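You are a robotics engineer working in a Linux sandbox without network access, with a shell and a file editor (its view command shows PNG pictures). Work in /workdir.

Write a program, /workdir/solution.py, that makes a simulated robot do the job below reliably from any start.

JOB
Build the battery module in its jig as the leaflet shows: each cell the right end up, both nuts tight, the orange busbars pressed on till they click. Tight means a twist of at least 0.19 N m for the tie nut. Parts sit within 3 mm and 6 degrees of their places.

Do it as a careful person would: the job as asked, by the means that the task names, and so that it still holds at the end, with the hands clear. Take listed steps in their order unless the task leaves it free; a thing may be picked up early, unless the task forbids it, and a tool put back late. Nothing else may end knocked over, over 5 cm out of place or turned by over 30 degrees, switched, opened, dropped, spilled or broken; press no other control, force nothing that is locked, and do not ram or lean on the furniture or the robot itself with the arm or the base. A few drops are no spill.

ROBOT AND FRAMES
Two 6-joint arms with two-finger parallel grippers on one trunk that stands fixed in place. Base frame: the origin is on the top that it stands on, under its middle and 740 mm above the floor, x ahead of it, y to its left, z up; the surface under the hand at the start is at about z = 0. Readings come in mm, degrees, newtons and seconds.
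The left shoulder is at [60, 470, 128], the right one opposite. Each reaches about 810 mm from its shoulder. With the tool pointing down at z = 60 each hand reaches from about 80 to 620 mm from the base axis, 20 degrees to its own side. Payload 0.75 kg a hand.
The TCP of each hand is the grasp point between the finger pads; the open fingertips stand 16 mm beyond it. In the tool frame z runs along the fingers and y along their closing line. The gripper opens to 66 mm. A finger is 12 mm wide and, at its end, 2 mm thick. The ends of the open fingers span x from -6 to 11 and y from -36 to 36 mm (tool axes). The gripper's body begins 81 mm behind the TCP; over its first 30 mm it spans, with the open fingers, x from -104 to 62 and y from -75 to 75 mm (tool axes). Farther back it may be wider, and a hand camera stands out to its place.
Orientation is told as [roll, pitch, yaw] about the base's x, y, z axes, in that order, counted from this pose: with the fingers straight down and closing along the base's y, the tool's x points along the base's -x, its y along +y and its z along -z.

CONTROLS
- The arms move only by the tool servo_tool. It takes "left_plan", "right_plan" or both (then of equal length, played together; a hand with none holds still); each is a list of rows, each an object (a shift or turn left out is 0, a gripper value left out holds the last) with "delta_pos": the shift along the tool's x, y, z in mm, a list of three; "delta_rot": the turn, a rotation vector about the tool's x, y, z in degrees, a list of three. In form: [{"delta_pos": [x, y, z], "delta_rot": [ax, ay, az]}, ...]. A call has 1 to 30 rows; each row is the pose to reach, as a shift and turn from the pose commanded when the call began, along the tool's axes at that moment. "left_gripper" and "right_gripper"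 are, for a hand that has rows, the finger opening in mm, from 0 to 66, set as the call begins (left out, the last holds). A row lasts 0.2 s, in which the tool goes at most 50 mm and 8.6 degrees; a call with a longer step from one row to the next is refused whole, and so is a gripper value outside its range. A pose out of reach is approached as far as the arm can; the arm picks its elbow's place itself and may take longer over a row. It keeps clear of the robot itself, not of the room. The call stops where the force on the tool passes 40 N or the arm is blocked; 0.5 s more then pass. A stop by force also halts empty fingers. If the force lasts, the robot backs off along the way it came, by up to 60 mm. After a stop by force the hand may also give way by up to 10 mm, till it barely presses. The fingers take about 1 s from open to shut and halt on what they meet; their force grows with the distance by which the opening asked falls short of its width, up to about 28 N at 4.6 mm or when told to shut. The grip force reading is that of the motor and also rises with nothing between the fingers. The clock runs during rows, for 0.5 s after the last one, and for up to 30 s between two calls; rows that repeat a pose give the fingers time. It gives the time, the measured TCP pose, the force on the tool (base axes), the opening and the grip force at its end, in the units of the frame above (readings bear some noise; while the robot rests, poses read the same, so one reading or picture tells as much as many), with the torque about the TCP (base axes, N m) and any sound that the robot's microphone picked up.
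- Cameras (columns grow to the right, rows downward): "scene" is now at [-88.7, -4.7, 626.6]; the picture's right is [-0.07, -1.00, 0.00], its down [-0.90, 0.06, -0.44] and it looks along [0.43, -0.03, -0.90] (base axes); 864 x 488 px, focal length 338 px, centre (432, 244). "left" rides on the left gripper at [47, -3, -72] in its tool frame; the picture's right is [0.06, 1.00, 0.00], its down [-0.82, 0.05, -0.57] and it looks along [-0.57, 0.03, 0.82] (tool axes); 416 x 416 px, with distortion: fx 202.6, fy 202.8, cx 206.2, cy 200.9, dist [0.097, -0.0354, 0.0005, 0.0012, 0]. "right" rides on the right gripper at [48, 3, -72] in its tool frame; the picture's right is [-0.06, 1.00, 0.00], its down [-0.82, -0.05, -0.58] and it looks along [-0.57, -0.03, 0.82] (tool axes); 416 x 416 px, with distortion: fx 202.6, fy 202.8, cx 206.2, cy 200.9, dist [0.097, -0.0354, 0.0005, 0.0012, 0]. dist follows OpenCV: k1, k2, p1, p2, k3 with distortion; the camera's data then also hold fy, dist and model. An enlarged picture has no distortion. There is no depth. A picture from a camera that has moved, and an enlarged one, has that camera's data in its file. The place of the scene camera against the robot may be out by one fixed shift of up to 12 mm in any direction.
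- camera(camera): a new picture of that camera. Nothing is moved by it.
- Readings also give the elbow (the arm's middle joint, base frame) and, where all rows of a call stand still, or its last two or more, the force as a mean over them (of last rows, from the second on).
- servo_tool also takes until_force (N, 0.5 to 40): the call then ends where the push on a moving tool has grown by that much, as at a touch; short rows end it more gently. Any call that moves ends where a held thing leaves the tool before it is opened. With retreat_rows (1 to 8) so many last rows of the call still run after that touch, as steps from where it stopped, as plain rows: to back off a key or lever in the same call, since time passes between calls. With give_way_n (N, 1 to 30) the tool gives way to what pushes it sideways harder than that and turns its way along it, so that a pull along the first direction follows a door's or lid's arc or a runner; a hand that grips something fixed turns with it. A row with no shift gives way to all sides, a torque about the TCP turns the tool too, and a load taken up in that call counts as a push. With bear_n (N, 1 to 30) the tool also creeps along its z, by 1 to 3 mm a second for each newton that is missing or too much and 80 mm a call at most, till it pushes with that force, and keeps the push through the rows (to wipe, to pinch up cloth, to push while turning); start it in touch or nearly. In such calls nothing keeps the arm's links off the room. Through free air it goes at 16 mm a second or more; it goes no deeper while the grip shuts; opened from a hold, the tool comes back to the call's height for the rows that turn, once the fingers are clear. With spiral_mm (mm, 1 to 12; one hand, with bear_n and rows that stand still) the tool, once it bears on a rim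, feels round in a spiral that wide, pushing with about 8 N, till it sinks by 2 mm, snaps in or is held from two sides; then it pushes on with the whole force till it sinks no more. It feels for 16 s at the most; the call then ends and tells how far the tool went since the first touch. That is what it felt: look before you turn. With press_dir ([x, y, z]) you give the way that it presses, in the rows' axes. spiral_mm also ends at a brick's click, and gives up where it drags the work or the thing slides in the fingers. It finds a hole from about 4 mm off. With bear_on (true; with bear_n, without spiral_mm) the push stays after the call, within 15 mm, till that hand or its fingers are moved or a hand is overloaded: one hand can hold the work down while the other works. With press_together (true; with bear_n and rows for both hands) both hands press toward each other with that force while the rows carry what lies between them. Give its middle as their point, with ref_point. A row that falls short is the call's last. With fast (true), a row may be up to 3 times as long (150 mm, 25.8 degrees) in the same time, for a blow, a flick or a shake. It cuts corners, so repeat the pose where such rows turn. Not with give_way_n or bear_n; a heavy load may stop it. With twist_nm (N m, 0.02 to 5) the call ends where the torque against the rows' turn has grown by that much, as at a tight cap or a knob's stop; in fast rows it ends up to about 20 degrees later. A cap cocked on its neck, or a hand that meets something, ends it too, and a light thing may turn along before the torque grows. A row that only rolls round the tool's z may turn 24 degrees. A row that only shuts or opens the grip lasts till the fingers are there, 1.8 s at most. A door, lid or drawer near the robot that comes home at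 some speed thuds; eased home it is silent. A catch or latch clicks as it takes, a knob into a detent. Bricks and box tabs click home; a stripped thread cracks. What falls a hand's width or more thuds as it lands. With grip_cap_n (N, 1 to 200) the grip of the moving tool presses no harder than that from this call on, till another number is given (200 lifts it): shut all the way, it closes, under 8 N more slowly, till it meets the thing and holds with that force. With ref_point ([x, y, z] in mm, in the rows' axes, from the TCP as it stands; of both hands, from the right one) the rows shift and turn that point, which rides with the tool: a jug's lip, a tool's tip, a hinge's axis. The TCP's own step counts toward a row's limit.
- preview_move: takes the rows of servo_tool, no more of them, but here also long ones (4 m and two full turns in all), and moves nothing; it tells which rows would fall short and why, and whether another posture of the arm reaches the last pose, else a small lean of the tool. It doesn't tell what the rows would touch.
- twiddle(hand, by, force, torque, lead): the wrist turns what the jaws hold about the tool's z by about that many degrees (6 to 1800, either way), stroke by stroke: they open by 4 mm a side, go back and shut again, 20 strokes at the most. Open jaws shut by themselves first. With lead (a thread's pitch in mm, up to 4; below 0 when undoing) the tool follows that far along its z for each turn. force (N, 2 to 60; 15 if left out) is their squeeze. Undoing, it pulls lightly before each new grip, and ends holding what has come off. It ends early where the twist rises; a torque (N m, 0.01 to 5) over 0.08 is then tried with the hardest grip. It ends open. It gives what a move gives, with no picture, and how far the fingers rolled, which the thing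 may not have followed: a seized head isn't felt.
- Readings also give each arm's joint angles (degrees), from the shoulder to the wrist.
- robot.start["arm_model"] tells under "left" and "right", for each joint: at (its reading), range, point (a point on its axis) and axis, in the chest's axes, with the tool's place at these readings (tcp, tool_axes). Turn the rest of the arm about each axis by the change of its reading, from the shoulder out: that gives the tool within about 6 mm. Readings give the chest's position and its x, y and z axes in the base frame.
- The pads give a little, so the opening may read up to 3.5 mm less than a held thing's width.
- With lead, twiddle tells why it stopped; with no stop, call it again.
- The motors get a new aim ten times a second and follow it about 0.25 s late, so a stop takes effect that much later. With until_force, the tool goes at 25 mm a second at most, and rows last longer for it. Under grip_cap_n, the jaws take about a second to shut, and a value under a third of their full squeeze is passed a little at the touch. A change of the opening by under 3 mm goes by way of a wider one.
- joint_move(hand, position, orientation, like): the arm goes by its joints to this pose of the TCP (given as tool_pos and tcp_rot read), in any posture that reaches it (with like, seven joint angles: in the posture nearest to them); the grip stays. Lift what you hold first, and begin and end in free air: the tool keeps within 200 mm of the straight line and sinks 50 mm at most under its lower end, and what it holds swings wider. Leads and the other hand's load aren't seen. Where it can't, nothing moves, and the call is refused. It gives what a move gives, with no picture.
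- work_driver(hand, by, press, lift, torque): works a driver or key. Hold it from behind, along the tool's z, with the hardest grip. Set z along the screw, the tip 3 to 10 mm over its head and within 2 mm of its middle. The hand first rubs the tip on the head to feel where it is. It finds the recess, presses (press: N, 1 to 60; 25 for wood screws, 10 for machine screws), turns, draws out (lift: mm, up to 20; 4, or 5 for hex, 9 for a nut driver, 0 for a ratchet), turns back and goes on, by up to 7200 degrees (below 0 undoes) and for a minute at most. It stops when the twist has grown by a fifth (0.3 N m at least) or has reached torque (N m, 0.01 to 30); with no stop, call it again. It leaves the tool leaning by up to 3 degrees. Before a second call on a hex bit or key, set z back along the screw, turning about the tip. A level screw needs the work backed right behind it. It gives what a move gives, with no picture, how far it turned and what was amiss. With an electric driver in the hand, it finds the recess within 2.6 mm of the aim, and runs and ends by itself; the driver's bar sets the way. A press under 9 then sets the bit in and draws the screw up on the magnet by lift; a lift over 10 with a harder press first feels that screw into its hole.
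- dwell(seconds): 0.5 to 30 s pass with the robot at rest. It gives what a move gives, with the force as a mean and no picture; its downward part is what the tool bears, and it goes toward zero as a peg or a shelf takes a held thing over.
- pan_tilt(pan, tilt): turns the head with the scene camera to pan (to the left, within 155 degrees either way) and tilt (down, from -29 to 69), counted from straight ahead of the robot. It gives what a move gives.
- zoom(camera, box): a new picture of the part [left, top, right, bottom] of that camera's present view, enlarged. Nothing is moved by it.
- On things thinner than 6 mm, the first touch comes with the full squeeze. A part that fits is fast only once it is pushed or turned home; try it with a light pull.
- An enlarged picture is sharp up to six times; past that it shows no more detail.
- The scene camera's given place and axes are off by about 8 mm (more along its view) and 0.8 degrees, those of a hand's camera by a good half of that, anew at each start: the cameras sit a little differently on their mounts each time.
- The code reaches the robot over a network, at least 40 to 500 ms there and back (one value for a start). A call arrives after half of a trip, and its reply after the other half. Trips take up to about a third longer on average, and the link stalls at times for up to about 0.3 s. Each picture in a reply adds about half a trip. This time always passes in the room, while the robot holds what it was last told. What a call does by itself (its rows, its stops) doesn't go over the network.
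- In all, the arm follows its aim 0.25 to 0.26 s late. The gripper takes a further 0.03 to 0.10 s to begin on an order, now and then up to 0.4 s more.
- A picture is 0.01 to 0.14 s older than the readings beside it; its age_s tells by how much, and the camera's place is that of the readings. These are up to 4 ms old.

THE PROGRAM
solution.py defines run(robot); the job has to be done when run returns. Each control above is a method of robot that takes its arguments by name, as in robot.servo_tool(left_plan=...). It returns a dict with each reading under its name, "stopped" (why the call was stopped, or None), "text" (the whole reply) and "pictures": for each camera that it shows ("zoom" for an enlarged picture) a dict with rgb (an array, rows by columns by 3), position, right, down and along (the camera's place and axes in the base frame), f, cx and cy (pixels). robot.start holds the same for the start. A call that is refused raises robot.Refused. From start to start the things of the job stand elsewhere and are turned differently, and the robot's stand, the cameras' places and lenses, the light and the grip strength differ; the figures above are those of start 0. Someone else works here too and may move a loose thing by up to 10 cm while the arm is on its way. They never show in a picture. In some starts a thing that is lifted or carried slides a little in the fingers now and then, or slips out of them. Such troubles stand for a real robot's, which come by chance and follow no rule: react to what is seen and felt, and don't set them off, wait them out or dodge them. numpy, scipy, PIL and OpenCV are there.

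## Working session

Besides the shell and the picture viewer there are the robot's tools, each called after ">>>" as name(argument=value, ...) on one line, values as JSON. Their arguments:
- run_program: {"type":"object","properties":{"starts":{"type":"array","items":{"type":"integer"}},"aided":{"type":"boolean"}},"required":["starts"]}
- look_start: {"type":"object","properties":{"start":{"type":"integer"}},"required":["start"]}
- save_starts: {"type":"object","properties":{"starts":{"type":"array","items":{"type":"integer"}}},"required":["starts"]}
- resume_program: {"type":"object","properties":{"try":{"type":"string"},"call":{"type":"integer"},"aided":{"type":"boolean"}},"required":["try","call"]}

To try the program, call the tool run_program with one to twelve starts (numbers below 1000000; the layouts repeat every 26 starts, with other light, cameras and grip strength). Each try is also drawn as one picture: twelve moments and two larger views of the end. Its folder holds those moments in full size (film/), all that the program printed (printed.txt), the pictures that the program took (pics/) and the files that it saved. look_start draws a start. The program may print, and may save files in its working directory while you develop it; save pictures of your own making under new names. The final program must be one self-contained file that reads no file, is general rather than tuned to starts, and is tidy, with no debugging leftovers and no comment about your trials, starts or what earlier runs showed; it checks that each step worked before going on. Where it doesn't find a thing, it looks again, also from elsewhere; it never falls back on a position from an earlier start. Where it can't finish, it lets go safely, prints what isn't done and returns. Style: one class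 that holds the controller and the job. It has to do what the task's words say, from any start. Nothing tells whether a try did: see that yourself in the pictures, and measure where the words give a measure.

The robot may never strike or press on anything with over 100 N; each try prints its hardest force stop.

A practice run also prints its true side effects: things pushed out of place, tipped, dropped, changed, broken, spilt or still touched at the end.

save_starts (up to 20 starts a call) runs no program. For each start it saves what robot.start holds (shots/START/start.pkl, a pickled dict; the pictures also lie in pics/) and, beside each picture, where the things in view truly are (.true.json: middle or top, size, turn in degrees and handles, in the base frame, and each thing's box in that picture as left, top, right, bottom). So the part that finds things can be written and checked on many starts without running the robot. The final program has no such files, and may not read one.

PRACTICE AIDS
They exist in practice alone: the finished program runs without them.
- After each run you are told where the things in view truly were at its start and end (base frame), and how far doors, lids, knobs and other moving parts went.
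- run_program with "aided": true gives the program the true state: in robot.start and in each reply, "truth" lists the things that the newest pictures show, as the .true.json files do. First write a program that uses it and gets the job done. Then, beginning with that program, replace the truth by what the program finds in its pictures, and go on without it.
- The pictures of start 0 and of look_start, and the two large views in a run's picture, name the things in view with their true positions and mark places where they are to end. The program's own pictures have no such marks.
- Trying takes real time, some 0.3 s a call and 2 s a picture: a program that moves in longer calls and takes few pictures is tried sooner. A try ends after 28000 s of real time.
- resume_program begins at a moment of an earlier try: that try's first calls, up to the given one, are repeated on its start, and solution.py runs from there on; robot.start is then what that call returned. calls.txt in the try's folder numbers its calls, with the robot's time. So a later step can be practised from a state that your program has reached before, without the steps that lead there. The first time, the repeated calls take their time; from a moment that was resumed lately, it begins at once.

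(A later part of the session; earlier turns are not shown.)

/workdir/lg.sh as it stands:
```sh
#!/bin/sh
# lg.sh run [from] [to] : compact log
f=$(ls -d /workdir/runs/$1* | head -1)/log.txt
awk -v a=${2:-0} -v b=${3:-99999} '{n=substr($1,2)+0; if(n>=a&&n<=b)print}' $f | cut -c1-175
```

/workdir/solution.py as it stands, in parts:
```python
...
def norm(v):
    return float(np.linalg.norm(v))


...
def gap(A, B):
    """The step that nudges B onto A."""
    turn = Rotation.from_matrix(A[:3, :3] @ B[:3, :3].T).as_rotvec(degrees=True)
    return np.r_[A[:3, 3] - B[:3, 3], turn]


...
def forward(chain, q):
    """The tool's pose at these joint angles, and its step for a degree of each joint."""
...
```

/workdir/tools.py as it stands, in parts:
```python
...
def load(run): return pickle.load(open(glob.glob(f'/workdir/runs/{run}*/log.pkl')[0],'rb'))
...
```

>>> run_program(starts=[26,79,80,81,82,83], aided=true)

```text
start 26: the program ran to its end; ended at 1213 s after 690 calls; force stops 0; side effects: none; picture: runs/045_start26/film.png
truly, at the start (base frame, mm): lower cell holder middle [97.0, -242.0, 47.0], turned -122.0 degrees; cooling plate middle [425.0, 291.0, 21.0], turned 95.0 degrees; upper cell holder middle [307.0, -385.0, 7.0], turned -107.0 degrees; module cell middle [252.0, 269.0, 39.0], turned -98.0 degrees; module cell middle [212.0, 319.0, 39.0], turned -51.0 degrees; module cell middle [200.0, 231.0, 39.0], turned -4.0 degrees; module cell middle [303.0, 306.0, 39.0], turned 43.0 degrees; module cell middle [285.0, 175.0, 39.0], turned 90.0 degrees; module cell middle [194.0, 188.0, 39.0], turned 137.0 degrees; module cell middle [240.0, 182.0, 39.0], turned -176.0 degrees; module cell middle [206.0, 275.0, 39.0], turned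 -129.0 degrees; module cell middle [246.0, 225.0, 39.0], turned -82.0 degrees; module cell middle [297.0, 263.0, 39.0], turned -35.0 degrees; module cell middle [257.0, 312.0, 39.0], turned 12.0 degrees; module cell middle [291.0, 219.0, 39.0], turned 59.0 degrees; insulated busbar middle [389.0, 51.0, 17.0], turned -81.0 degrees
truly, at the end (base frame, mm): lower cell holder middle [272.0, -41.0, 57.0], turned -90.0 degrees; cooling plate middle [425.0, 291.0, 21.0], turned 95.0 degrees; upper cell holder middle [307.0, -385.0, 7.0], turned -107.0 degrees; module cell middle [290.0, -27.0, 49.0], turned 23.0 degrees; module cell middle [254.0, 24.0, 49.0], turned 120.0 degrees; module cell middle [200.0, 231.0, 39.0], turned -4.0 degrees; module cell middle [303.0, 306.0, 39.0], turned 43.0 degrees; module cell middle [111.0, 78.0, 10.0], turned 87.0 degrees; module cell middle [254.0, -80.0, 49.0], turned 28.0 degrees; module cell middle [240.0, 182.0, 39.0], turned -173.0 degrees; module cell middle [206.0, 275.0, 39.0], turned -129.0 degrees; module cell middle [290.0, -80.0, 49.0], turned -32.0 degrees; module cell middle [254.0, -28.0, 49.0], turned -5.0 degrees; module cell middle [257.0, 312.0, 39.0], turned 12.0 degrees; module cell middle [291.0, 219.0, 39.0], turned 59.0 degrees; insulated busbar middle [389.0, 51.0, 17.0], turned -81.0 degrees
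Trouble with a minus-up cell: dropped on purpose.
Trouble with a minus-up cell: dropped on purpose.
Trouble with a minus-up cell: none was found standing.
Trouble with a minus-up cell: none was found standing.
Trouble with a minus-up cell: none was found standing.
Trouble with a minus-up cell: none was found standing.
Trouble with a minus-up cell: none was found standing.
Trouble with a minus-up cell: none was found standing.
Not done: a minus-up cell, a plus-up cell, a plus-up cell, a plus-up cell, a plus-up cell, a plus-up cell, a plus-up cell, the cooling plate, the upper holder, a tie nut, a tie nut, a busbar, a busbar, a busbar
calls 690 t=1212.5 real=1486 cpu=105

start 79: the program ran to its end; ended at 1030 s after 605 calls; force stops 9, the hardest at 56 N; side effects: none; picture: runs/045_start79/film.png
truly, at the start (base frame, mm): lower cell holder middle [86.0, -235.0, 47.0], turned -106.0 degrees; cooling plate middle [115.0, 138.0, 21.0], turned -82.0 degrees; upper cell holder middle [308.0, -268.0, 7.0], turned 109.0 degrees; module cell middle [397.0, 362.0, 39.0], turned -77.0 degrees; module cell middle [342.0, 395.0, 39.0], turned -30.0 degrees; module cell middle [362.0, 309.0, 39.0], turned 17.0 degrees; module cell middle [431.0, 415.0, 39.0], turned 64.0 degrees; module cell middle [461.0, 287.0, 39.0], turned 111.0 degrees; module cell middle [371.0, 266.0, 39.0], turned 158.0 degrees; module cell middle [416.0, 276.0, 39.0], turned -155.0 degrees; module cell middle [352.0, 352.0, 39.0], turned -108.0 degrees; module cell middle [406.0, 319.0, 39.0], turned -61.0 degrees; module cell middle [441.0, 372.0, 39.0], turned -14.0 degrees; module cell middle [387.0, 405.0, 39.0], turned 33.0 degrees; module cell middle [451.0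, 329.0, 39.0], turned 80.0 degrees; insulated busbar middle [408.0, 143.0, 17.0], turned -91.0 degrees
truly, at the end (base frame, mm): lower cell holder middle [272.0, 60.0, 57.0], turned -90.0 degrees; cooling plate middle [115.0, 138.0, 21.0], turned -82.0 degrees; upper cell holder middle [308.0, -268.0, 7.0], turned 109.0 degrees; module cell middle [357.0, 378.0, 35.0], turned -157.0 degrees; module cell middle [290.0, 73.0, 49.0], turned 19.0 degrees; module cell middle [354.0, 314.0, 39.0], turned 22.0 degrees; module cell middle [413.0, 426.0, 39.0], turned 69.0 degrees; module cell middle [290.0, 21.0, 49.0], turned 22.0 degrees; module cell middle [254.0, 21.0, 49.0], turned 112.0 degrees; module cell middle [411.0, 287.0, 39.0], turned -150.0 degrees; module cell middle [339.0, 356.0, 39.0], turned -103.0 degrees; module cell middle [254.0, 73.0, 49.0], turned -151.0 degrees; module cell middle [254.0, 125.0, 49.0], turned 17.0 degrees; module cell middle [373.0, 412.0, 40.0], turned 75.0 degrees; module cell middle [441.0, 343.0, 39.0], turned 85.0 degrees; insulated busbar middle [408.0, 143.0, 17.0], turned -91.0 degrees
Trouble with a minus-up cell: dropped on purpose.
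Trouble with a minus-up cell: it is not where it was seen.
Trouble with a minus-up cell: dropped on purpose.
Trouble with a minus-up cell: the left arm did not get where it was sent.
Trouble with a minus-up cell: it is not where it was seen.
Trouble with a minus-up cell: the left arm did not get where it was sent.
Trouble with a minus-up cell: the left arm did not get where it was sent.
Trouble with a minus-up cell: the left arm did not get where it was sent.
Trouble with a minus-up cell: the left arm did not get where it was sent.
Trouble with a minus-up cell: the left arm did not get where it was sent.
Trouble with a minus-up cell: the left arm did not get where it was sent.
Trouble with a minus-up cell: the left arm did not get where it was sent.
Not done: a minus-up cell, a plus-up cell, a plus-up cell, a plus-up cell, a plus-up cell, a plus-up cell, a plus-up cell, the cooling plate, the upper holder, a tie nut, a tie nut, a busbar, a busbar, a busbar
calls 605 t=1030.2 real=1187 cpu=65

start 80: the program ran to its end; ended at 511 s after 258 calls; force stops 0; side effects: none; picture: runs/045_start80/film.png
truly, at the start (base frame, mm): lower cell holder middle [61.0, -183.0, 47.0], turned 109.0 degrees; cooling plate middle [346.0, 263.0, 21.0], turned 74.0 degrees; upper cell holder middle [319.0, -435.0, 7.0], turned 4.0 degrees; module cell middle [103.0, 253.0, 39.0], turned -80.0 degrees; module cell middle [50.0, 288.0, 39.0], turned -33.0 degrees; module cell middle [65.0, 201.0, 39.0], turned 14.0 degrees; module cell middle [140.0, 304.0, 39.0], turned 61.0 degrees; module cell middle [163.0, 174.0, 39.0], turned 108.0 degrees; module cell middle [73.0, 158.0, 39.0], turned 155.0 degrees; module cell middle [118.0, 166.0, 39.0], turned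 -158.0 degrees; module cell middle [57.0, 245.0, 39.0], turned -111.0 degrees; module cell middle [110.0, 210.0, 39.0], turned -64.0 degrees; module cell middle [148.0, 261.0, 39.0], turned -17.0 degrees; module cell middle [95.0, 296.0, 39.0], turned 30.0 degrees; module cell middle [156.0, 218.0, 39.0], turned 77.0 degrees; insulated busbar middle [400.0, 44.0, 17.0], turned -92.0 degrees
truly, at the end (base frame, mm): lower cell holder middle [222.0, -40.0, 57.0], turned -90.0 degrees; cooling plate middle [346.0, 263.0, 21.0], turned 74.0 degrees; upper cell holder middle [319.0, -435.0, 7.0], turned 4.0 degrees; module cell middle [103.0, 253.0, 39.0], turned -80.0 degrees; module cell middle [50.0, 288.0, 39.0], turned -33.0 degrees; module cell middle [65.0, 201.0, 39.0], turned 14.0 degrees; module cell middle [140.0, 304.0, 39.0], turned 61.0 degrees; module cell middle [167.0, 159.0, 59.0], turned 108.0 degrees; module cell middle [73.0, 158.0, 39.0], turned 155.0 degrees; module cell middle [118.0, 166.0, 39.0], turned -158.0 degrees; module cell middle [57.0, 245.0, 39.0], turned -111.0 degrees; module cell middle [110.0, 210.0, 39.0], turned -64.0 degrees; module cell middle [148.0, 261.0, 39.0], turned -17.0 degrees; module cell middle [95.0, 296.0, 39.0], turned 30.0 degrees; module cell middle [156.0, 218.0, 39.0], turned 77.0 degrees; insulated busbar middle [400.0, 44.0, 17.0], turned -92.0 degrees
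Trouble with a minus-up cell: dropped on purpose.
Trouble with a minus-up cell: it is not where it was seen.
Trouble with a minus-up cell: it is not where it was seen.
Trouble with a minus-up cell: it is not where it was seen.
Trouble with a minus-up cell: it is not where it was seen.
Trouble with a minus-up cell: it is not where it was seen.
Not done: a minus-up cell, a minus-up cell, a minus-up cell, a minus-up cell, a minus-up cell, a minus-up cell, a plus-up cell, a plus-up cell, a plus-up cell, a plus-up cell, a plus-up cell, a plus-up cell, the cooling plate, the upper holder, a tie nut, a tie nut, a busbar, a busbar, a busbar
calls 258 t=511.0 real=687 cpu=40

start 81: the program ran to its end; ended at 1046 s after 672 calls; force stops 1, the hardest at 41 N; side effects: none; picture: runs/045_start81/film.png
truly, at the start (base frame, mm): lower cell holder middle [171.0, -234.0, 47.0], turned 95.0 degrees; cooling plate middle [308.0, 568.0, 21.0], turned 146.0 degrees; upper cell holder middle [312.0, -359.0, 7.0], turned -89.0 degrees; module cell middle [342.0, 345.0, 39.0], turned -61.0 degrees; module cell middle [280.0, 361.0, 39.0], turned -14.0 degrees; module cell middle [323.0, 284.0, 39.0], turned 33.0 degrees; module cell middle [360.0, 406.0, 39.0], turned 80.0 degrees; module cell middle [425.0, 291.0, 39.0], turned 127.0 degrees; module cell middle [344.0, 246.0, 39.0], turned 174.0 degrees; module cell middle [384.0, 268.0, 39.0], turned -139.0 degrees; module cell middle [301.0, 323.0, 39.0], turned -92.0 degrees; module cell middle [363.0, 307.0, 39.0], turned -45.0 degrees; module cell middle [382.0, 368.0, 39.0], turned 2.0 degrees; module cell middle [320.0, 384.0, 39.0], turned 49.0 degrees; module cell middle [403.0, 329.0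, 39.0], turned 96.0 degrees; insulated busbar middle [399.0, 112.0, 17.0], turned -83.0 degrees
truly, at the end (base frame, mm): lower cell holder middle [272.0, 60.0, 57.0], turned -90.0 degrees; cooling plate middle [308.0, 568.0, 21.0], turned 146.0 degrees; upper cell holder middle [312.0, -359.0, 7.0], turned -89.0 degrees; module cell middle [254.0, 72.0, 49.0], turned 149.0 degrees; module cell middle [290.0, 72.0, 49.0], turned 8.0 degrees; module cell middle [254.0, -6.0, 49.0], turned -81.0 degrees; module cell middle [290.0, 98.0, 49.0], turned -90.0 degrees; module cell middle [290.0, 20.0, 49.0], turned 37.0 degrees; module cell middle [290.0, 125.0, 49.0], turned 167.0 degrees; module cell middle [290.0, -6.0, 49.0], turned 131.0 degrees; module cell middle [254.0, 47.0, 49.0], turned 62.0 degrees; module cell middle [254.0, 20.0, 49.0], turned -135.0 degrees; module cell middle [254.0, 124.0, 49.0], turned -87.0 degrees; module cell middle [254.0, 99.0, 49.0], turned 140.0 degrees; module cell middle [290.0, 46.0, 49.0], turned 165.0 degrees; insulated busbar middle [399.0, 112.0, 17.0], turned -83.0 degrees
Trouble with a minus-up cell: dropped on purpose.
Trouble with a minus-up cell: dropped on purpose.
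Trouble with a plus-up cell: dropped on purpose.
Trouble with a plus-up cell: the left arm did not get where it was sent.
Trouble with a plus-up cell: dropped on purpose.
The module is built.
calls 672 t=1046.4 real=1320 cpu=69

start 82: the program ran to its end; ended at 1187 s after 651 calls; force stops 4, the hardest at 52 N; side effects: none; picture: runs/045_start82/film.png
truly, at the start (base frame, mm): lower cell holder middle [129.0, -291.0, 47.0], turned -174.0 degrees; cooling plate middle [492.0, 367.0, 21.0], turned -162.0 degrees; upper cell holder middle [314.0, -363.0, 7.0], turned -92.0 degrees; module cell middle [179.0, 228.0, 39.0], turned -119.0 degrees; module cell middle [160.0, 289.0, 39.0], turned -72.0 degrees; module cell middle [118.0, 212.0, 39.0], turned -25.0 degrees; module cell middle [241.0, 244.0, 39.0], turned 22.0 degrees; module cell middle [177.0, 129.0, 39.0], turned 69.0 degrees; module cell middle [96.0, 174.0, 39.0], turned 116.0 degrees; module cell middle [137.0, 151.0, 39.0], turned 163.0 degrees; module cell middle [139.0, 250.0, 39.0], turned -150.0 degrees; module cell middle [158.0, 190.0, 39.0], turned -103.0 degrees; module cell middle [219.0, 206.0, 39.0], turned -56.0 degrees; module cell middle [201.0, 267.0, 39.0], turned -9.0 degrees; module cell middle [198.0, 167.0, 39.0], turned 38.0 degrees; insulated busbar middle [374.0, 144.0, 17.0], turned -77.0 degrees
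truly, at the end (base frame, mm): lower cell holder middle [272.0, -40.0, 57.0], turned -90.0 degrees; cooling plate middle [492.0, 367.0, 21.0], turned -162.0 degrees; upper cell holder middle [314.0, -363.0, 7.0], turned -92.0 degrees; module cell middle [103.0, 52.0, 10.0], turned -93.0 degrees; module cell middle [290.0, -26.0, 49.0], turned 157.0 degrees; module cell middle [112.0, 217.0, 39.0], turned -28.0 degrees; module cell middle [237.0, 243.0, 39.0], turned 19.0 degrees; module cell middle [198.0, 119.0, 10.0], turned -33.0 degrees; module cell middle [254.0, -27.0, 49.0], turned 7.0 degrees; module cell middle [128.0, 155.0, 39.0], turned 160.0 degrees; module cell middle [135.0, 254.0, 39.0], turned -153.0 degrees; module cell middle [290.0, -79.0, 49.0], turned 148.0 degrees; module cell middle [255.0, -79.0, 49.0], turned -165.0 degrees; module cell middle [197.0, 266.0, 39.0], turned -13.0 degrees; module cell middle [190.0, 168.0, 39.0], turned 35.0 degrees; insulated busbar middle [374.0, 144.0, 17.0], turned -77.0 degrees
Trouble with a minus-up cell: dropped on purpose.
Trouble with a minus-up cell: dropped on purpose.
Trouble with a minus-up cell: it is not in the hand.
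Trouble with a minus-up cell: it is not in the hand.
Trouble with a minus-up cell: none was found standing.
Trouble with a minus-up cell: the left arm did not get where it was sent.
Trouble with a minus-up cell: the left arm did not get where it was sent.
Trouble with a minus-up cell: the left arm did not get where it was sent.
Not done: a minus-up cell, a minus-up cell, a plus-up cell, a plus-up cell, a plus-up cell, a plus-up cell, a plus-up cell, a plus-up cell, the cooling plate, the upper holder, a tie nut, a tie nut, a busbar, a busbar, a busbar
calls 651 t=1186.8 real=1457 cpu=91

start 83: the program ran to its end; ended at 2572 s after 1292 calls; force stops 0; side effects: bm cell8 on the floor; picture: runs/045_start83/film.png
truly, at the start (base frame, mm): lower cell holder middle [131.0, -293.0, 47.0], turned 142.0 degrees; cooling plate middle [524.0, 340.0, 21.0], turned 129.0 degrees; upper cell holder middle [326.0, -263.0, 7.0], turned -80.0 degrees; module cell middle [270.0, 346.0, 39.0], turned -92.0 degrees; module cell middle [225.0, 391.0, 39.0], turned -45.0 degrees; module cell middle [222.0, 303.0, 39.0], turned 2.0 degrees; module cell middle [317.0, 388.0, 39.0], turned 49.0 degrees; module cell middle [313.0, 256.0, 39.0], turned 96.0 degrees; module cell middle [221.0, 259.0, 39.0], turned 143.0 degrees; module cell middle [267.0, 258.0, 39.0], turned -170.0 degrees; module cell middle [224.0, 347.0, 39.0], turned -123.0 degrees; module cell middle [268.0, 302.0, 39.0], turned -76.0 degrees; module cell middle [316.0, 344.0, 39.0], turned -29.0 degrees; module cell middle [271.0, 390.0, 39.0], turned 18.0 degrees; module cell middle [314.0, 300.0, 39.0], turned 65.0 degrees; insulated busbar middle [389.0, 131.0, 17.0], turned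 -84.0 degrees
truly, at the end (base frame, mm): lower cell holder middle [272.0, 60.0, 57.0], turned -90.0 degrees; cooling plate middle [526.0, 338.0, 21.0], turned 129.0 degrees; upper cell holder middle [326.0, -263.0, 7.0], turned -80.0 degrees; module cell middle [254.0, 72.0, 49.0], turned 57.0 degrees; module cell middle [291.0, 72.0, 49.0], turned 144.0 degrees; module cell middle [254.0, 46.0, 49.0], turned 110.0 degrees; module cell middle [290.0, 46.0, 49.0], turned 138.0 degrees; module cell middle [254.0, 20.0, 49.0], turned 7.0 degrees; module cell middle [254.0, 124.0, 49.0], turned -176.0 degrees; module cell middle [254.0, -6.0, 49.0], turned -167.0 degrees; module cell middle [290.0, 20.0, 49.0], turned 33.0 degrees; module cell middle [290.0, 124.0, 49.0], turned 140.0 degrees; module cell middle [254.0, 98.0, 49.0], turned 105.0 degrees; module cell middle [290.0, -5.0, 49.0], turned -87.0 degrees; insulated busbar middle [389.0, 131.0, 17.0], turned -84.0 degrees; insulated busbar middle [411.0, 44.0, 17.0], turned -69.0 degrees
Trouble with a minus-up cell: dropped on purpose.
Trouble with a minus-up cell: dropped on purpose.
Trouble with a minus-up cell: none was found standing.
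Trouble with a minus-up cell: none was found standing.
Trouble with a minus-up cell: none was found standing.
Trouble with a minus-up cell: none was found standing.
Trouble with a minus-up cell: none was found standing.
Trouble with a plus-up cell: dropped on purpose.
Trouble with a plus-up cell: dropped on purpose.
Trouble with a plus-up cell: it is not where it was seen.
Trouble with a plus-up cell: it is not where it was seen.
Trouble with a plus-up cell: none was found standing.
Trouble with a plus-up cell: none was found standing.
Trouble with a plus-up cell: none was found standing.
Trouble with a plus-up cell: none was found standing.
Trouble with a plus-up cell: none was found standing.
Trouble with a plus-up cell: none was found standing.
Not done: a plus-up cell, the cooling plate, the upper holder, a tie nut, a tie nut, a busbar, a busbar, a busbar
calls 1292 t=2572.2 real=2804 cpu=177
```

```bash
cd /workdir; cat > ev.sh <<'E'
#!/bin/sh
# ev.sh run : events of stray handling
for f in /workdir/runs/$1*/log.txt; do echo "== $f"; awk '/\*\* (DROP|stray|truth|aside|MISHAP)|CHECKP/ {print; if ($0 ~ /stray/) s=2; next} /\*\* choice/ {if (NF>0) print $1,$3,$4,$5,$6,$7; next} s>0 && /sees/ {print; s=0} / found /{if ($1!="[13]" && substr($1,2)+0>30) print}' $f | sed 's/\*\* //; s/a minus-up cell //; s/a plus-up cell //' | cut -c1-${2:-110} | awk '/CHECKP/{c=0; next} /DROP/{on=1} {print}' ; done
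E
chmod +x ev.sh; ./ev.sh 045_start81; ./ev.sh 045_start80;
```

```text
== /workdir/runs/045_start81/log.txt
[39] choice lower right 3.7 0.6
[92] choice minus left 1.4 0.5
[104] DROP 1 31
[104] MISHAP dropped on purpose
[124] stray minus 0.69 [269.96 271.06  13.6 ] [-0.99  0.17  0.01]
[124] truth [266.0, 273.0, 11.0] 79.0 90
[124]    l sees minus25 ok n=105 share=0.76 surp=1.2 step=[-2.46  0.77 -0.73 -0.75 -0.19 -1.09]
[125] choice minus left 16.8 0
[125] choice minus left 1.2 0.5
[152] choice minus left 16.9 0
[152] choice minus left 1.2 0.6
[175] choice minus left 16.9 0
[175] choice minus left 2.5 0.6
[205] choice minus left 15.8 0
[205] choice minus left 9.1 0.6
[218] DROP 4 40
[218] MISHAP dropped on purpose
[240] stray minus 0.7 [193.94 288.58  19.16] [-0.93 -0.37  0.02]
[240] truth [192.0, 291.0, 11.0] -69.0 90
[240]    l sees minus25 ok n=67 share=0.90 surp=1.3 step=[-0.43  0.58 -3.49 -1.35  1.77 -0.9 ]
[249] stray minus 0.69 [266.32 242.73  14.86] [-0.99  0.16  0.02]
[249] truth [262.0, 245.0, 11.0] 82.0 90
[249]    l sees minus26 ok n=106 share=0.77 surp=1.6 step=[-1.8   1.47 -1.13  0.68 -1.89  1.3 ]
[250] choice minus left 5.4 0
[266] aside [160. 102.   0.] 0.06251894887080642 159 False
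[272] choice minus left 20.6 0
[272] choice minus left 1.5 0.6
[296] choice minus left 20.6 0
[296] choice minus left 1.1 0.6
[320] choice minus left 20.6 0
[338] aside [136. 102.   0.] 2.1321440318563316 167 False
[353] choice minus left 2.1 0.7
[375] choice plus left 1.8 0.5
[388] DROP 7 12
[388] MISHAP dropped on purpose
[407] stray plus 0.69 [329.25 313.69  40.45] [0.21 0.98 0.03]
[407] truth [326.0, 315.0, 34.0] -12.0 90
[407]    l sees plus16 ok n=55 share=0.70 surp=2.4 step=[-0.6  -0.03 -3.94 -1.09 -3.77  1.37]
[408] choice plus left 4.2 0
[420] MISHAP the left arm did not get where it was sent
[433] choice plus left 7.0 0
[451] aside [136. 102.   0.] 5.375033311067376 168 False
[466] choice plus left 1.8 0.5
[497] choice plus left 1.3 0.5
[519] choice plus left 4.1 0.5
[546] choice plus left 1.2 0.6
[559] DROP 10 37
[559] MISHAP dropped on purpose
[578] stray plus 0.69 [393.37 293.86  49.27] [-0.08  0.01  1.  ]
[578] truth [391.0, 295.0, 59.0] 107.0 0
[578]    l sees plus17 ok n=96 share=0.88 surp=3.9 step=[-1.9   0.49  6.75  1.77  6.14 -0.77]
[579] choice plus left 1.4 0
[590] aside [160. -66.   0.] 0.056095419785504315 167 False
[596] choice plus left 1.9 0.6
[618] choice plus left 5.0 0.6
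[645] choice plus left 2.8 0.7
== /workdir/runs/045_start80/log.txt
[38] choice lower right 3.8 0.4
[73] choice minus left 4.1 0.6
[90] DROP 1 14
[90] MISHAP dropped on purpose
[110] stray minus 0.65 [169.3  155.67  42.53] [-0.03  0.01  1.  ]
[110] truth [167.0, 159.0, 59.0] 108.0 180
[110]    l sees minus27 NO n=106 share=0.88 surp=7.0 step=[-0.31  1.74 13.86  1.18  2.27 -4.2 ]
[118] stray minus 0.65 [170.12 156.57  43.37] [-0.02  0.01  1.  ]
[118] truth [167.0, 159.0, 59.0] 108.0 180
[118]    l sees minus27 NO n=104 share=0.88 surp=6.5 step=[-0.69  1.24 13.    1.88  1.91 -3.54]
[120] found minus 1.71 [179.49 163.78   4.  ] 0
[120] choice minus left 3.7 0.5
[124] MISHAP it is not where it was seen
[144] stray minus 0.65 [170.3  155.96  43.45] [-0.04  0.02  1.  ]
[144] truth [167.0, 159.0, 59.0] 108.0 180
[144]    l sees minus27 NO n=106 share=0.89 surp=6.4 step=[-0.99  1.77 12.67  1.86  2.48 -3.39]
[152] stray minus 0.65 [169.93 155.92  43.33] [-0.02 -0.02  1.  ]
[152] truth [167.0, 159.0, 59.0] 108.0 180
[152]    l sees minus27 NO n=105 share=0.87 surp=6.6 step=[-0.12  0.65 12.85 -0.04  1.81 -7.47]
[154] found minus 0.73 [179.95 162.99   4.  ] 0
[154] choice minus left 3.2 0.5
[158] MISHAP it is not where it was seen
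[178] stray minus 0.66 [170.24 155.85  42.33] [-0.01  0.    1.  ]
[178] truth [167.0, 159.0, 59.0] 108.0 180
[178]    l sees minus27 NO n=106 share=0.90 surp=6.8 step=[ 0.04  1.37 13.57  1.28  1.2  -3.99]
[186] stray minus 0.66 [170.33 155.18  42.84] [-0.05  0.02  1.  ]
[186] truth [167.0, 159.0, 59.0] 108.0 180
[186]    l sees minus27 NO n=104 share=0.88 surp=6.9 step=[-1.4   2.83 13.44  2.16  3.29 -3.7 ]
[188] found minus -0.32 [180.03 162.07   4.  ] 0
[188] choice minus left 2.7 0.5
[191] MISHAP it is not where it was seen
[210] stray minus 0.66 [170.38 155.64  42.5 ] [-0.03 -0.    1.  ]
[210] truth [167.0, 159.0, 59.0] 108.0 180
[210]    l sees minus27 NO n=104 share=0.88 surp=6.8 step=[-0.54  1.41 13.5   0.85  2.13 -3.11]
[218] stray minus 0.66 [170.26 155.47  42.7 ] [-0.03  0.02  1.  ]
[218] truth [167.0, 159.0, 59.0] 108.0 180
[218]    l sees minus27 NO n=106 share=0.88 surp=6.9 step=[-0.35  2.47 13.55  2.24  1.98 -4.34]
[220] found minus -1.28 [180.27 161.97   4.  ] 0
[220] choice minus left 2.8 0.5
[223] MISHAP it is not where it was seen
[242] stray minus 0.66 [171.02 155.7   41.65] [ 0. -0.  1.]
[242] truth [167.0, 159.0, 59.0] 108.0 180
[242]    l sees minus29 NO n=105 share=0.84 surp=6.9 step=[ 0.17  1.28 13.91  1.27  0.24 -2.29]
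[250] stray minus 0.66 [170.32 155.28  42.56] [-0.04 -0.    1.  ]
[250] truth [167.0, 159.0, 59.0] 108.0 180
[250]    l sees minus29 NO n=106 share=0.85 surp=6.7 step=[-0.72  1.79 13.4   1.11  2.79 -1.85]
[252] found minus -2.31 [180.47 161.91   4.  ] 0
[252] found busbar 1.84 [396. -36.   5.] 90
[252] choice minus left 3.4 0.5
[255] MISHAP it is not where it was seen
```

```bash
cd /workdir; sed -i 's/if (\$1!="\[13\]" && substr(\$1,2)+0>30) print}/if (substr($1,2)+0>30) print}/' ev.sh; ./ev.sh 045_start26 100 | grep -v "choice minus left [0-9]\.[0-9] 0\.[0-9]" | head -42; ./ev.sh 045_start79 100| head -50
```

```text
== /workdir/runs/045_start26/log.txt
[38] choice lower right 1.4 0.5
[87] DROP 1 45
[87] MISHAP dropped on purpose
[106] stray minus 0.66 [269.9  186.43  42.03] [-0.1   0.99 -0.  ]
[106] truth [269.0, 186.0, 34.0] 6.0 90
[106]    l sees minus25 ok n=73 share=0.70 surp=1.7 step=[-1.28  1.62 -2.84  0.25 -2.5   0.3 ]
[107] choice minus left 25.9 0
[131] choice minus left 21.7 0
[163] choice minus left 26.0 0
[191] choice minus left 25.7 0
[203] DROP 4 38
[203] MISHAP dropped on purpose
[223] stray minus 0.7 [218.96 203.82  40.04] [-0.77 -0.63 -0.07]
[223] truth [218.0, 203.0, 34.0] -49.0 90
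[223]    l sees minus23 ok n=70 share=0.96 surp=2.2 step=[-0.94  1.39 -2.63  2.69  7.94  1.52]
[224] choice minus left 29.9 0
[224] choice minus left 8.5 0
[237] aside [136.  78.   0.] 0.13983396048301766 119 False
[243] choice minus right 1.5 0.5
[269] choice minus left 37.5 0
[269] choice minus left 13.6 0.4
[295] choice minus left 37.5 0
[306] aside [146.97  76.52  10.5 ] 1.852695103168287 116 True
[312] choice minus left 11.7 0
[324] aside [146.97  76.52  10.5 ] 1.8220776926462459 114 True
[330] choice minus left 13.6 0
[342] aside [146.89 -68.71  10.5 ] 1.6486622273080023 116 True
[348] MISHAP none was found standing
[361] choice minus left 10.6 0
[377] aside [146.91 -44.56  10.5 ] 1.64975971440046 114 True
[383] choice minus left 10.6 0
[394] aside [146.91 -44.56  10.5 ] 1.6477178674572701 116 True
[400] choice minus left 12.1 0
[414] aside [146.97  76.52  10.5 ] 1.6131840162358133 114 True
[420] MISHAP none was found standing
[432] choice minus left 21.7 0
[445] aside [146.97  76.52  10.5 ] 1.6229013861192811 116 True
[452] choice minus left 22.4 0
[464] aside [146.89 -68.71  10.5 ] 1.653631526851506 116 True
[470] choice minus left 12.1 0
[481] aside [146.97  76.52  10.5 ] 1.8436070022202355 114 True
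== /workdir/runs/045_start79/log.txt
[39] choice lower right 0.8 0.6
[78] choice minus left 1.3 0.5
[91] DROP 1 7
[91] MISHAP dropped on purpose
[110] stray minus 0.69 [380.18 285.94  45.02] [0.46 0.81 0.36]
[110] truth [384.0, 285.0, 40.0] 153.0 114
[110]    l sees minus26 ok n=75 share=0.71 surp=3.6 step=[ 4.83  1.42 -6.44  3.4   0.89 -1.53]
[118] stray minus 0.69 [408.   323.3   43.32] [-0.17  0.12  0.98]
[118] truth [409.0, 323.0, 40.0] -65.0 169
[118]    l sees minus25 ok n=94 share=0.59 surp=4.6 step=[-0.83 -2.85 -0.9  -6.43 10.28 11.61]
[119] choice minus left 8.8 0
[133] aside [ 208. -234.    0.] 0.04382731257080745 116 False
[139] choice minus left 1.6 0
[143] MISHAP it is not where it was seen
[162] stray minus 0.69 [407.52 324.64  41.09] [ 0.07 -0.22 -0.97]
[162] truth [408.0, 323.0, 40.0] -65.0 169
[162]    l sees minus25 NO n=80 share=0.42 surp=1.5 step=[ 3.97 -0.3   0.38 -1.7   4.48  0.17]
[170] stray minus 0.69 [406.44 324.22  43.81] [ 0.11 -0.23 -0.97]
[170] truth [408.0, 323.0, 40.0] -65.0 169
[170]    l sees minus25 NO n=80 share=0.39 surp=2.0 step=[ 5.82 -0.19 -0.63 -0.96  6.93 -0.26]
[172] found minus 1.32 [410.99 327.41   4.  ] 0
[172] choice minus right 1.8 0.5
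[197] choice minus left 1.2 0.6
[224] choice minus left 1.5 0.6
[249] choice minus left 1.2 0.7
[262] DROP 4 36
[262] MISHAP dropped on purpose
[281] stray minus 0.42 [370.71 374.99  41.63] [-0.31  0.95  0.02]
[281] truth [372.0, 373.0, 35.0] -165.0 90
[281]    l sees minus27 ok n=53 share=0.91 surp=1.9 step=[-2.08 -0.55 -4.42  5.6  -2.41 -0.73]
[282] choice minus left 16.3 0
[282] choice minus left 3.4 0.7
[308] choice minus left 13.7 0
[330] MISHAP the left arm did not get where it was sent
[344] found plus 1.82 [409. 287.   4.] 0
[344] found plus 1.81 [350. 313.   4.] 0
[344] found plus 1.8 [437. 344.   4.] 0
[344] found plus 1.8 [364. 412.   4.] 0
[344] found plus 1.79 [334. 354.   4.] 0
[344] found plus 1.78 [407. 427.   4.] 0
[345] found minus 1.73 [422.49 386.23   4.  ] 0
[363] choice minus left 1.0 0.7
[368] MISHAP it is not where it was seen
[387] stray minus 0.69 [420.34 386.16  33.79] [-0.2   0.    0.98]
[387] truth [421.0, 385.0, 39.0] -13.0 180
[387]    l sees minus17 ok n=104 share=0.72 surp=3.9 step=[-5.98  0.1   4.1  -0.39 10.91 -3.65]
[396] stray minus 0.4 [350.75 377.07  39.93] [-0.47  0.88 -0.04]
[396] truth [353.0, 376.0, 35.0] -157.0 90
[396]    l sees minus16 ok n=94 share=0.73 surp=2.0 step=[-2.59 -0.25 -3.88  1.17  2.24 -4.97]
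```

```bash
cd /workdir; ./lg.sh 045_start79 308 345 | grep -v "sees" | cut -c1-165; ./lg.sh 045_start81 408 421 | grep -v "sees p.* ok\|sees minus" | cut -c1-165; ./ev.sh 045_start82 100 | head -40;  ./ev.sh 045_start83 100 | grep -A4 "DROP" | head -24
```

```text
[308] ** verified True minus [-3.07  0.9   2.02  1.07  2.24  0.09] 3.2 2.0
[308] CHECKPOINT 5 t=534.9 real=712
[308] ** choice minus left 13.7 0 0 [  8.16  -0.    52.42  87.27  -0.   157.43]
[311] l move to [362.  388.5 121.9] err=[-1.11 -1.07  1.92 -0.13 -0.19 -0.37] F=[0.2, -0.5, 3.7] g=32.9 
[313] l move to [370.2 389.7  81.9] err=[ 4.46 -1.55  9.16 -0.35 -1.61 -0.33] F=[-0.9, -1.6, 14.9] g=32.9 
[315] l move to [370.3 388.6  81.6] err=[ 4.13 -2.89  9.97 -0.65 -1.87 -0.14] F=[-2.0, -2.6, 19.2] g=33.2 
[316] l move to [370.6 389.4  81.5] err=[ 4.54 -2.07  9.88 -0.52 -2.02  0.06] F=[-2.7, -1.0, 23.7] g=33.2 
[317] l move to [370.  389.4  81.5] err=[ 3.84 -2.07  9.88 -0.67 -1.7  -0.04] F=[-2.1, -3.3, 27.0] g=33.2 
[318] l move to [370.5 389.1  81.3] err=[ 4.34 -2.37  9.68 -0.55 -1.85  0.06] F=[-3.1, -2.3, 30.1] g=33.2 
[319] l move to [370.5 389.1  81.1] err=[ 4.44 -2.36  9.48 -0.45 -1.83 -0.05] F=[-3.7, -2.8, 31.7] g=33.2 
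[320] l move to [370.5 389.3  81. ] err=[ 4.44 -2.16  9.38 -0.45 -1.83 -0.05] F=[-3.4, -3.0, 33.7] g=33.2 
[321] l move to [370.7 389.9  81. ] err=[ 4.64 -1.56  9.39 -0.43 -1.92  0.  ] F=[-2.6, -4.8, 36.0] g=33.2 
[322] l move to [370.8 390.1  80.9] err=[ 4.64 -1.36  9.29 -0.42 -2.   -0.15] F=[-7.2, -4.4, 39.8] g=33.5 
[323] l move (contact) to [381.7 386.7  74.6] err=[15.56 -4.98 27.81 -1.27 -5.76 -0.23] F=[1.9, 0.1, 23.5] g=33.8 
[324] l move to [382.3 387.6  74.3] err=[16.19 -4.13 27.53 -1.05 -5.9  -0.15] F=[1.0, -2.0, 22.6] g=33.8 
[325] l move to [381.2 386.9  74.3] err=[15.09 -4.72 27.54 -1.29 -5.51 -0.  ] F=[0.0, -1.6, 26.7] g=33.8 
[326] l move to [381.1 387.   74.2] err=[15.   -4.62 27.44 -1.19 -5.58 -0.15] F=[0.8, -1.2, 30.7] g=33.8 
[327] l move to [380.2 387.6  74.2] err=[14.1  -4.12 27.34 -1.39 -5.61 -0.15] F=[1.4, -2.5, 32.5] g=33.8 
[328] l move to [379.1 385.7  74.1] err=[13.   -5.91 27.24 -1.33 -5.26 -0.06] F=[2.8, -1.0, 35.9] g=34.3 
[329] l move to [380.2 386.4  73.9] err=[14.1  -5.21 27.14 -1.08 -5.49  0.39] F=[-2.1, -1.1, 39.9] g=34.7 
[330] l move to [380.4 386.   74.7] err=[14.3  -5.7  27.85 -1.37 -5.61  0.35] F=[0.2, -0.3, 4.0] g=34.3 stopped in row 4 (left hand): the force on the tool passed it
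[330] ** MISHAP a minus-up cell the left arm did not get where it was sent
[332] l move (contact) to [362.5 395.2  69.1] err=[-17.8    9.19 -35.03   2.19   6.97   0.85] F=[1.0, -1.4, -6.5] g=44.4 
[335] l move to [330.6 452.3 197.9] err=[ -0.45  12.7  -32.15   3.79   5.66   3.09] F=[-0.3, 0.0, -2.5] g=44.5 
[344] found plus 1.82 [409. 287.   4.] 0
[344] found plus 1.81 [350. 313.   4.] 0
[344] found plus 1.8 [437. 344.   4.] 0
[344] found plus 1.8 [364. 412.   4.] 0
[344] found plus 1.79 [334. 354.   4.] 0
[344] found plus 1.78 [407. 427.   4.] 0
[345] found minus 1.73 [422.49 386.23   4.  ] 0
[408] l move to [331.7 438.3 228.2] err=[ 0.12 -1.69 -1.39 -0.21 -0.06 -0.49] F=[-2.6, -0.8, -3.9] g=65.9 
[408] ** choice plus left 4.2 0 0 [  8.16  -0.    66.42  87.27  -0.   157.43]
[409] l move to [332.2 345.9 115.5] err=[-0.88  1.3   0.47  0.27  0.21  0.06] F=[0.1, 0.8, 3.3] g=33.0 
[411] l move to [333.4 347.1  70.7] err=[-1.02  1.76  0.37 -0.05 -0.1   0.05] F=[0.9, -0.1, 4.1] g=33.0 
[413] l move to [333.  345.1  69.5] err=[-1.33 -0.17 -0.6  -0.21  0.08 -0.06] F=[-5.5, 2.5, 1.3] g=33.0 
[414] l move to [335.6 345.1  70.9] err=[ 1.28 -0.16  0.8  -0.08 -0.22 -0.11] F=[-5.4, -0.2, 0.1] g=33.0 
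[415] l move to [335.4 345.1  70.8] err=[ 1.09 -0.16  0.7  -0.08 -0.22 -0.12] F=[4.2, 0.3, 0.3] g=33.0 
[416] l move to [333.9 344.8  70. ] err=[-0.41 -0.46 -0.1   0.03  0.2   0.24] F=[4.5, 0.2, 1.0] g=33.0 
[417] l move (contact) to [338.4 338.5  61.2] err=[ 4.04 -6.84 15.77 -1.44 -0.84  1.89] F=[-5.0, -1.7, 33.2] g=33.2 
[418] l move to [338.1 338.3  60.3] err=[ 3.77 -7.11 14.88 -1.56 -0.89  1.74] F=[-6.0, -1.6, 34.9] g=33.2 
[419] l move to [337.9 338.3  59.8] err=[ 3.58 -7.11 14.38 -1.52 -0.73  1.93] F=[-11.3, -3.3, 36.1] g=33.5 
[420] l move to [338.1 337.3  60.2] err=[ 3.78 -8.11 14.78 -1.48 -0.57  2.33] F=[0.5, 0.0, 1.4] g=33.5 stopped in row 3 (left hand): the force on the tool passed its
[420] ** MISHAP a plus-up cell the left arm did not get where it was sent
== /workdir/runs/045_start82/log.txt
[38] choice lower right 3.0 0.6
[84] choice minus left 5.7 0.6
[96] DROP 1 44
[96] MISHAP dropped on purpose
[116] stray minus 0.69 [221.36 114.35  12.52] [ 0.68  0.71 -0.2 ]
[116] truth [213.0, 113.0, 11.0] 137.0 90
[116]    l sees minus22 ok n=69 share=0.80 surp=2.2 step=[-1.5   1.07 -3.61  4.82 -6.57 -0.78]
[117] choice minus left 36.9 0
[117] choice minus left 5.9 0.6
[146] choice minus left 23.7 0
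[146] choice minus left 8.9 0.7
[168] choice minus left 24.5 0
[168] choice minus left 2.7 0.5
[194] choice minus left 24.5 0
[194] choice minus left 5.2 0.6
[207] DROP 4 5
[207] MISHAP dropped on purpose
[229] stray minus 0.69 [165.33 289.35  39.39] [-0.13 -0.13  0.98]
[229] truth [162.0, 291.0, 40.0] -70.0 174
[229]    l sees minus23 NO n=104 share=0.21 surp=3.2 step=[-2.02  2.82 -3.35 -0.16  8.63 -0.22]
[239] stray minus 0.69 [165.46 289.25  38.29] [-0.13 -0.14  0.98]
[239] truth [162.0, 291.0, 40.0] -70.0 174
[239]    l sees minus23 NO n=104 share=0.22 surp=2.8 step=[-1.7  -1.64 -1.52 -5.21  7.71 -2.12]
[241] found minus 1.71 [171.91 296.08   4.  ] 0
[261] choice minus left 40.6 0
[261] choice minus left 26.2 0.6
[261] choice minus left 17.3 0.0
[273] aside [ 136. -138.    0.] 0.0913817971213511 103 False
[279] choice minus right 2.0 0.6
[303] choice minus left 39.9 0
[321] MISHAP it is not in the hand
[341] stray minus 0.69 [222.17 113.1   12.98] [ 0.7   0.69 -0.2 ]
[341] truth [213.0, 112.0, 10.0] 137.0 90
[341]    l sees minus22 ok n=70 share=0.70 surp=2.9 step=[ -1.41   0.55  -2.54  -2.51 -11.08   0.79]
[351] stray minus 0.69 [175.62 249.11  33.14] [-0.55  0.82 -0.16]
[351] truth [166.0, 249.0, 34.0] -143.0 90
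[351]    l sees minus27 ok n=81 share=0.86 surp=2.1 step=[ 2.78  0.28 -4.84  2.21  0.6   3.56]
[352] choice minus right 41.4 0
[370] MISHAP it is not in the hand
[93] DROP 1 34
[93] MISHAP dropped on purpose
[114] stray minus 0.69 [149.03 177.09  16.5 ] [-0.76 -0.64  0.09]
[114] truth [149.0, 176.0, 11.0] 130.0 90
[114]    r sees minus22 ok n=105 share=0.84 surp=3.3 step=[-1.79 -1.65  0.32 10.74  2.91 -0.51]
--
[202] DROP 4 39
[202] MISHAP dropped on purpose
[222] stray minus 0.68 [443.96 417.97  10.93] [ 0.64 -0.74 -0.21]
[222] truth [439.0, 419.0, 11.0] 37.0 90
[222]    l sees minus24 ok n=82 share=0.85 surp=1.8 step=[ 3.27 -1.04 -3.22 -2.36 -1.81 -0.16]
--
[858] DROP 7 42
[858] MISHAP dropped on purpose
[878] stray plus 0.69 [232.86 213.45  14.88] [-0.99 -0.03  0.12]
[878] truth [231.0, 214.0, 11.0] 93.0 90
[878]    l sees plus18 ok n=98 share=0.89 surp=2.2 step=[-0.13  0.12  0.42 -4.86 -5.2   0.88]
--
[1019] DROP 10 55
[1019] MISHAP dropped on purpose
[1035] found plus 0.86 [304. 209.   4.] 0
[1037] choice plus left 1.8 0.6
[1041] MISHAP it is not where it was seen
```

```bash
cd /workdir; cat > t42.py <<'E'
import pickle,glob,numpy as np
from solution import *
short=[];long=[]
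for f in glob.glob('runs/04[01]*/dev.pkl'):
    d=pickle.load(open(f,'rb'))
    for m in d['moves']:
        if not m['free']: continue
        c=d['chains'][m['arm']]; A,B,C=(forward(c,m[k])[0] for k in ('start','goal','q'))
        e=gap(C,B); (short if norm(A[:3,3]-B[:3,3])<12 else long).append((norm(e[:3]),e[2],m['n'],m['force'][2],int(f.split('start')[1].split('/')[0])))
for name,a in (('short',short),('long',long)):
    a=np.array(a); print(name,len(a),np.percentile(a[:,0],[50,90,99,99.9,100])); print(a[np.argsort(-a[:,0])[:6]])
E
python t42.py
```

```text
short 1007 [ 1.16  2.78  5.88  9.62 10.04]
[[ 10.04  -9.92  52.    -4.2   60.  ]
 [  9.63   9.53 819.    -1.2   52.  ]
 [  9.52  -9.5  709.     3.7   63.  ]
 [  9.17   9.01 714.     4.4   63.  ]
 [  8.49   8.46 820.     3.2   52.  ]
 [  8.     7.96 821.     1.7   52.  ]]
long 768 [  2.34   4.96   9.74  53.17 191.07]
[[191.07  69.68  50.     1.3   52.  ]
 [ 11.28 -10.81 911.     2.9   52.  ]
 [ 10.56  10.53 788.     2.4   56.  ]
 [ 10.3   10.21 219.     2.8   56.  ]
 [ 10.27  10.25 244.     3.6   63.  ]
 [ 10.1   10.1  376.     3.7   60.  ]]
```

```bash
cd /workdir; cat >> t42.py <<'E'
a=np.array(short+long); print('by force'); print(a[np.argsort(-a[:,3])[:14]])
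E
sed -i 's/runs\/04\[01\]/runs\/0[34][01389]/' t42.py; python t42.py | sed -n '/by force/,$p'
```

```text
by force
[[  7.49   7.14 711.    18.5    6.  ]
 [  4.91   3.83 713.    17.7    6.  ]
 [  3.41   1.65  98.    16.8    8.  ]
 [  7.12   6.84 712.    16.1    6.  ]
 [  2.67   1.25 102.    15.7    8.  ]
 [  2.48   1.05 103.    15.1    8.  ]
 [  3.13   1.45 100.    14.5    8.  ]
 [  3.72   2.05  97.    14.1    8.  ]
 [  3.79   2.15  96.    13.9    8.  ]
 [  3.03   2.63 800.    13.2   54.  ]
 [  3.27   1.55  99.    12.3    8.  ]
 [  2.87  -2.68 714.    11.8    6.  ]
 [  4.07   2.93 797.    11.5   54.  ]
 [  2.81   1.35 101.    11.3    8.  ]]
```

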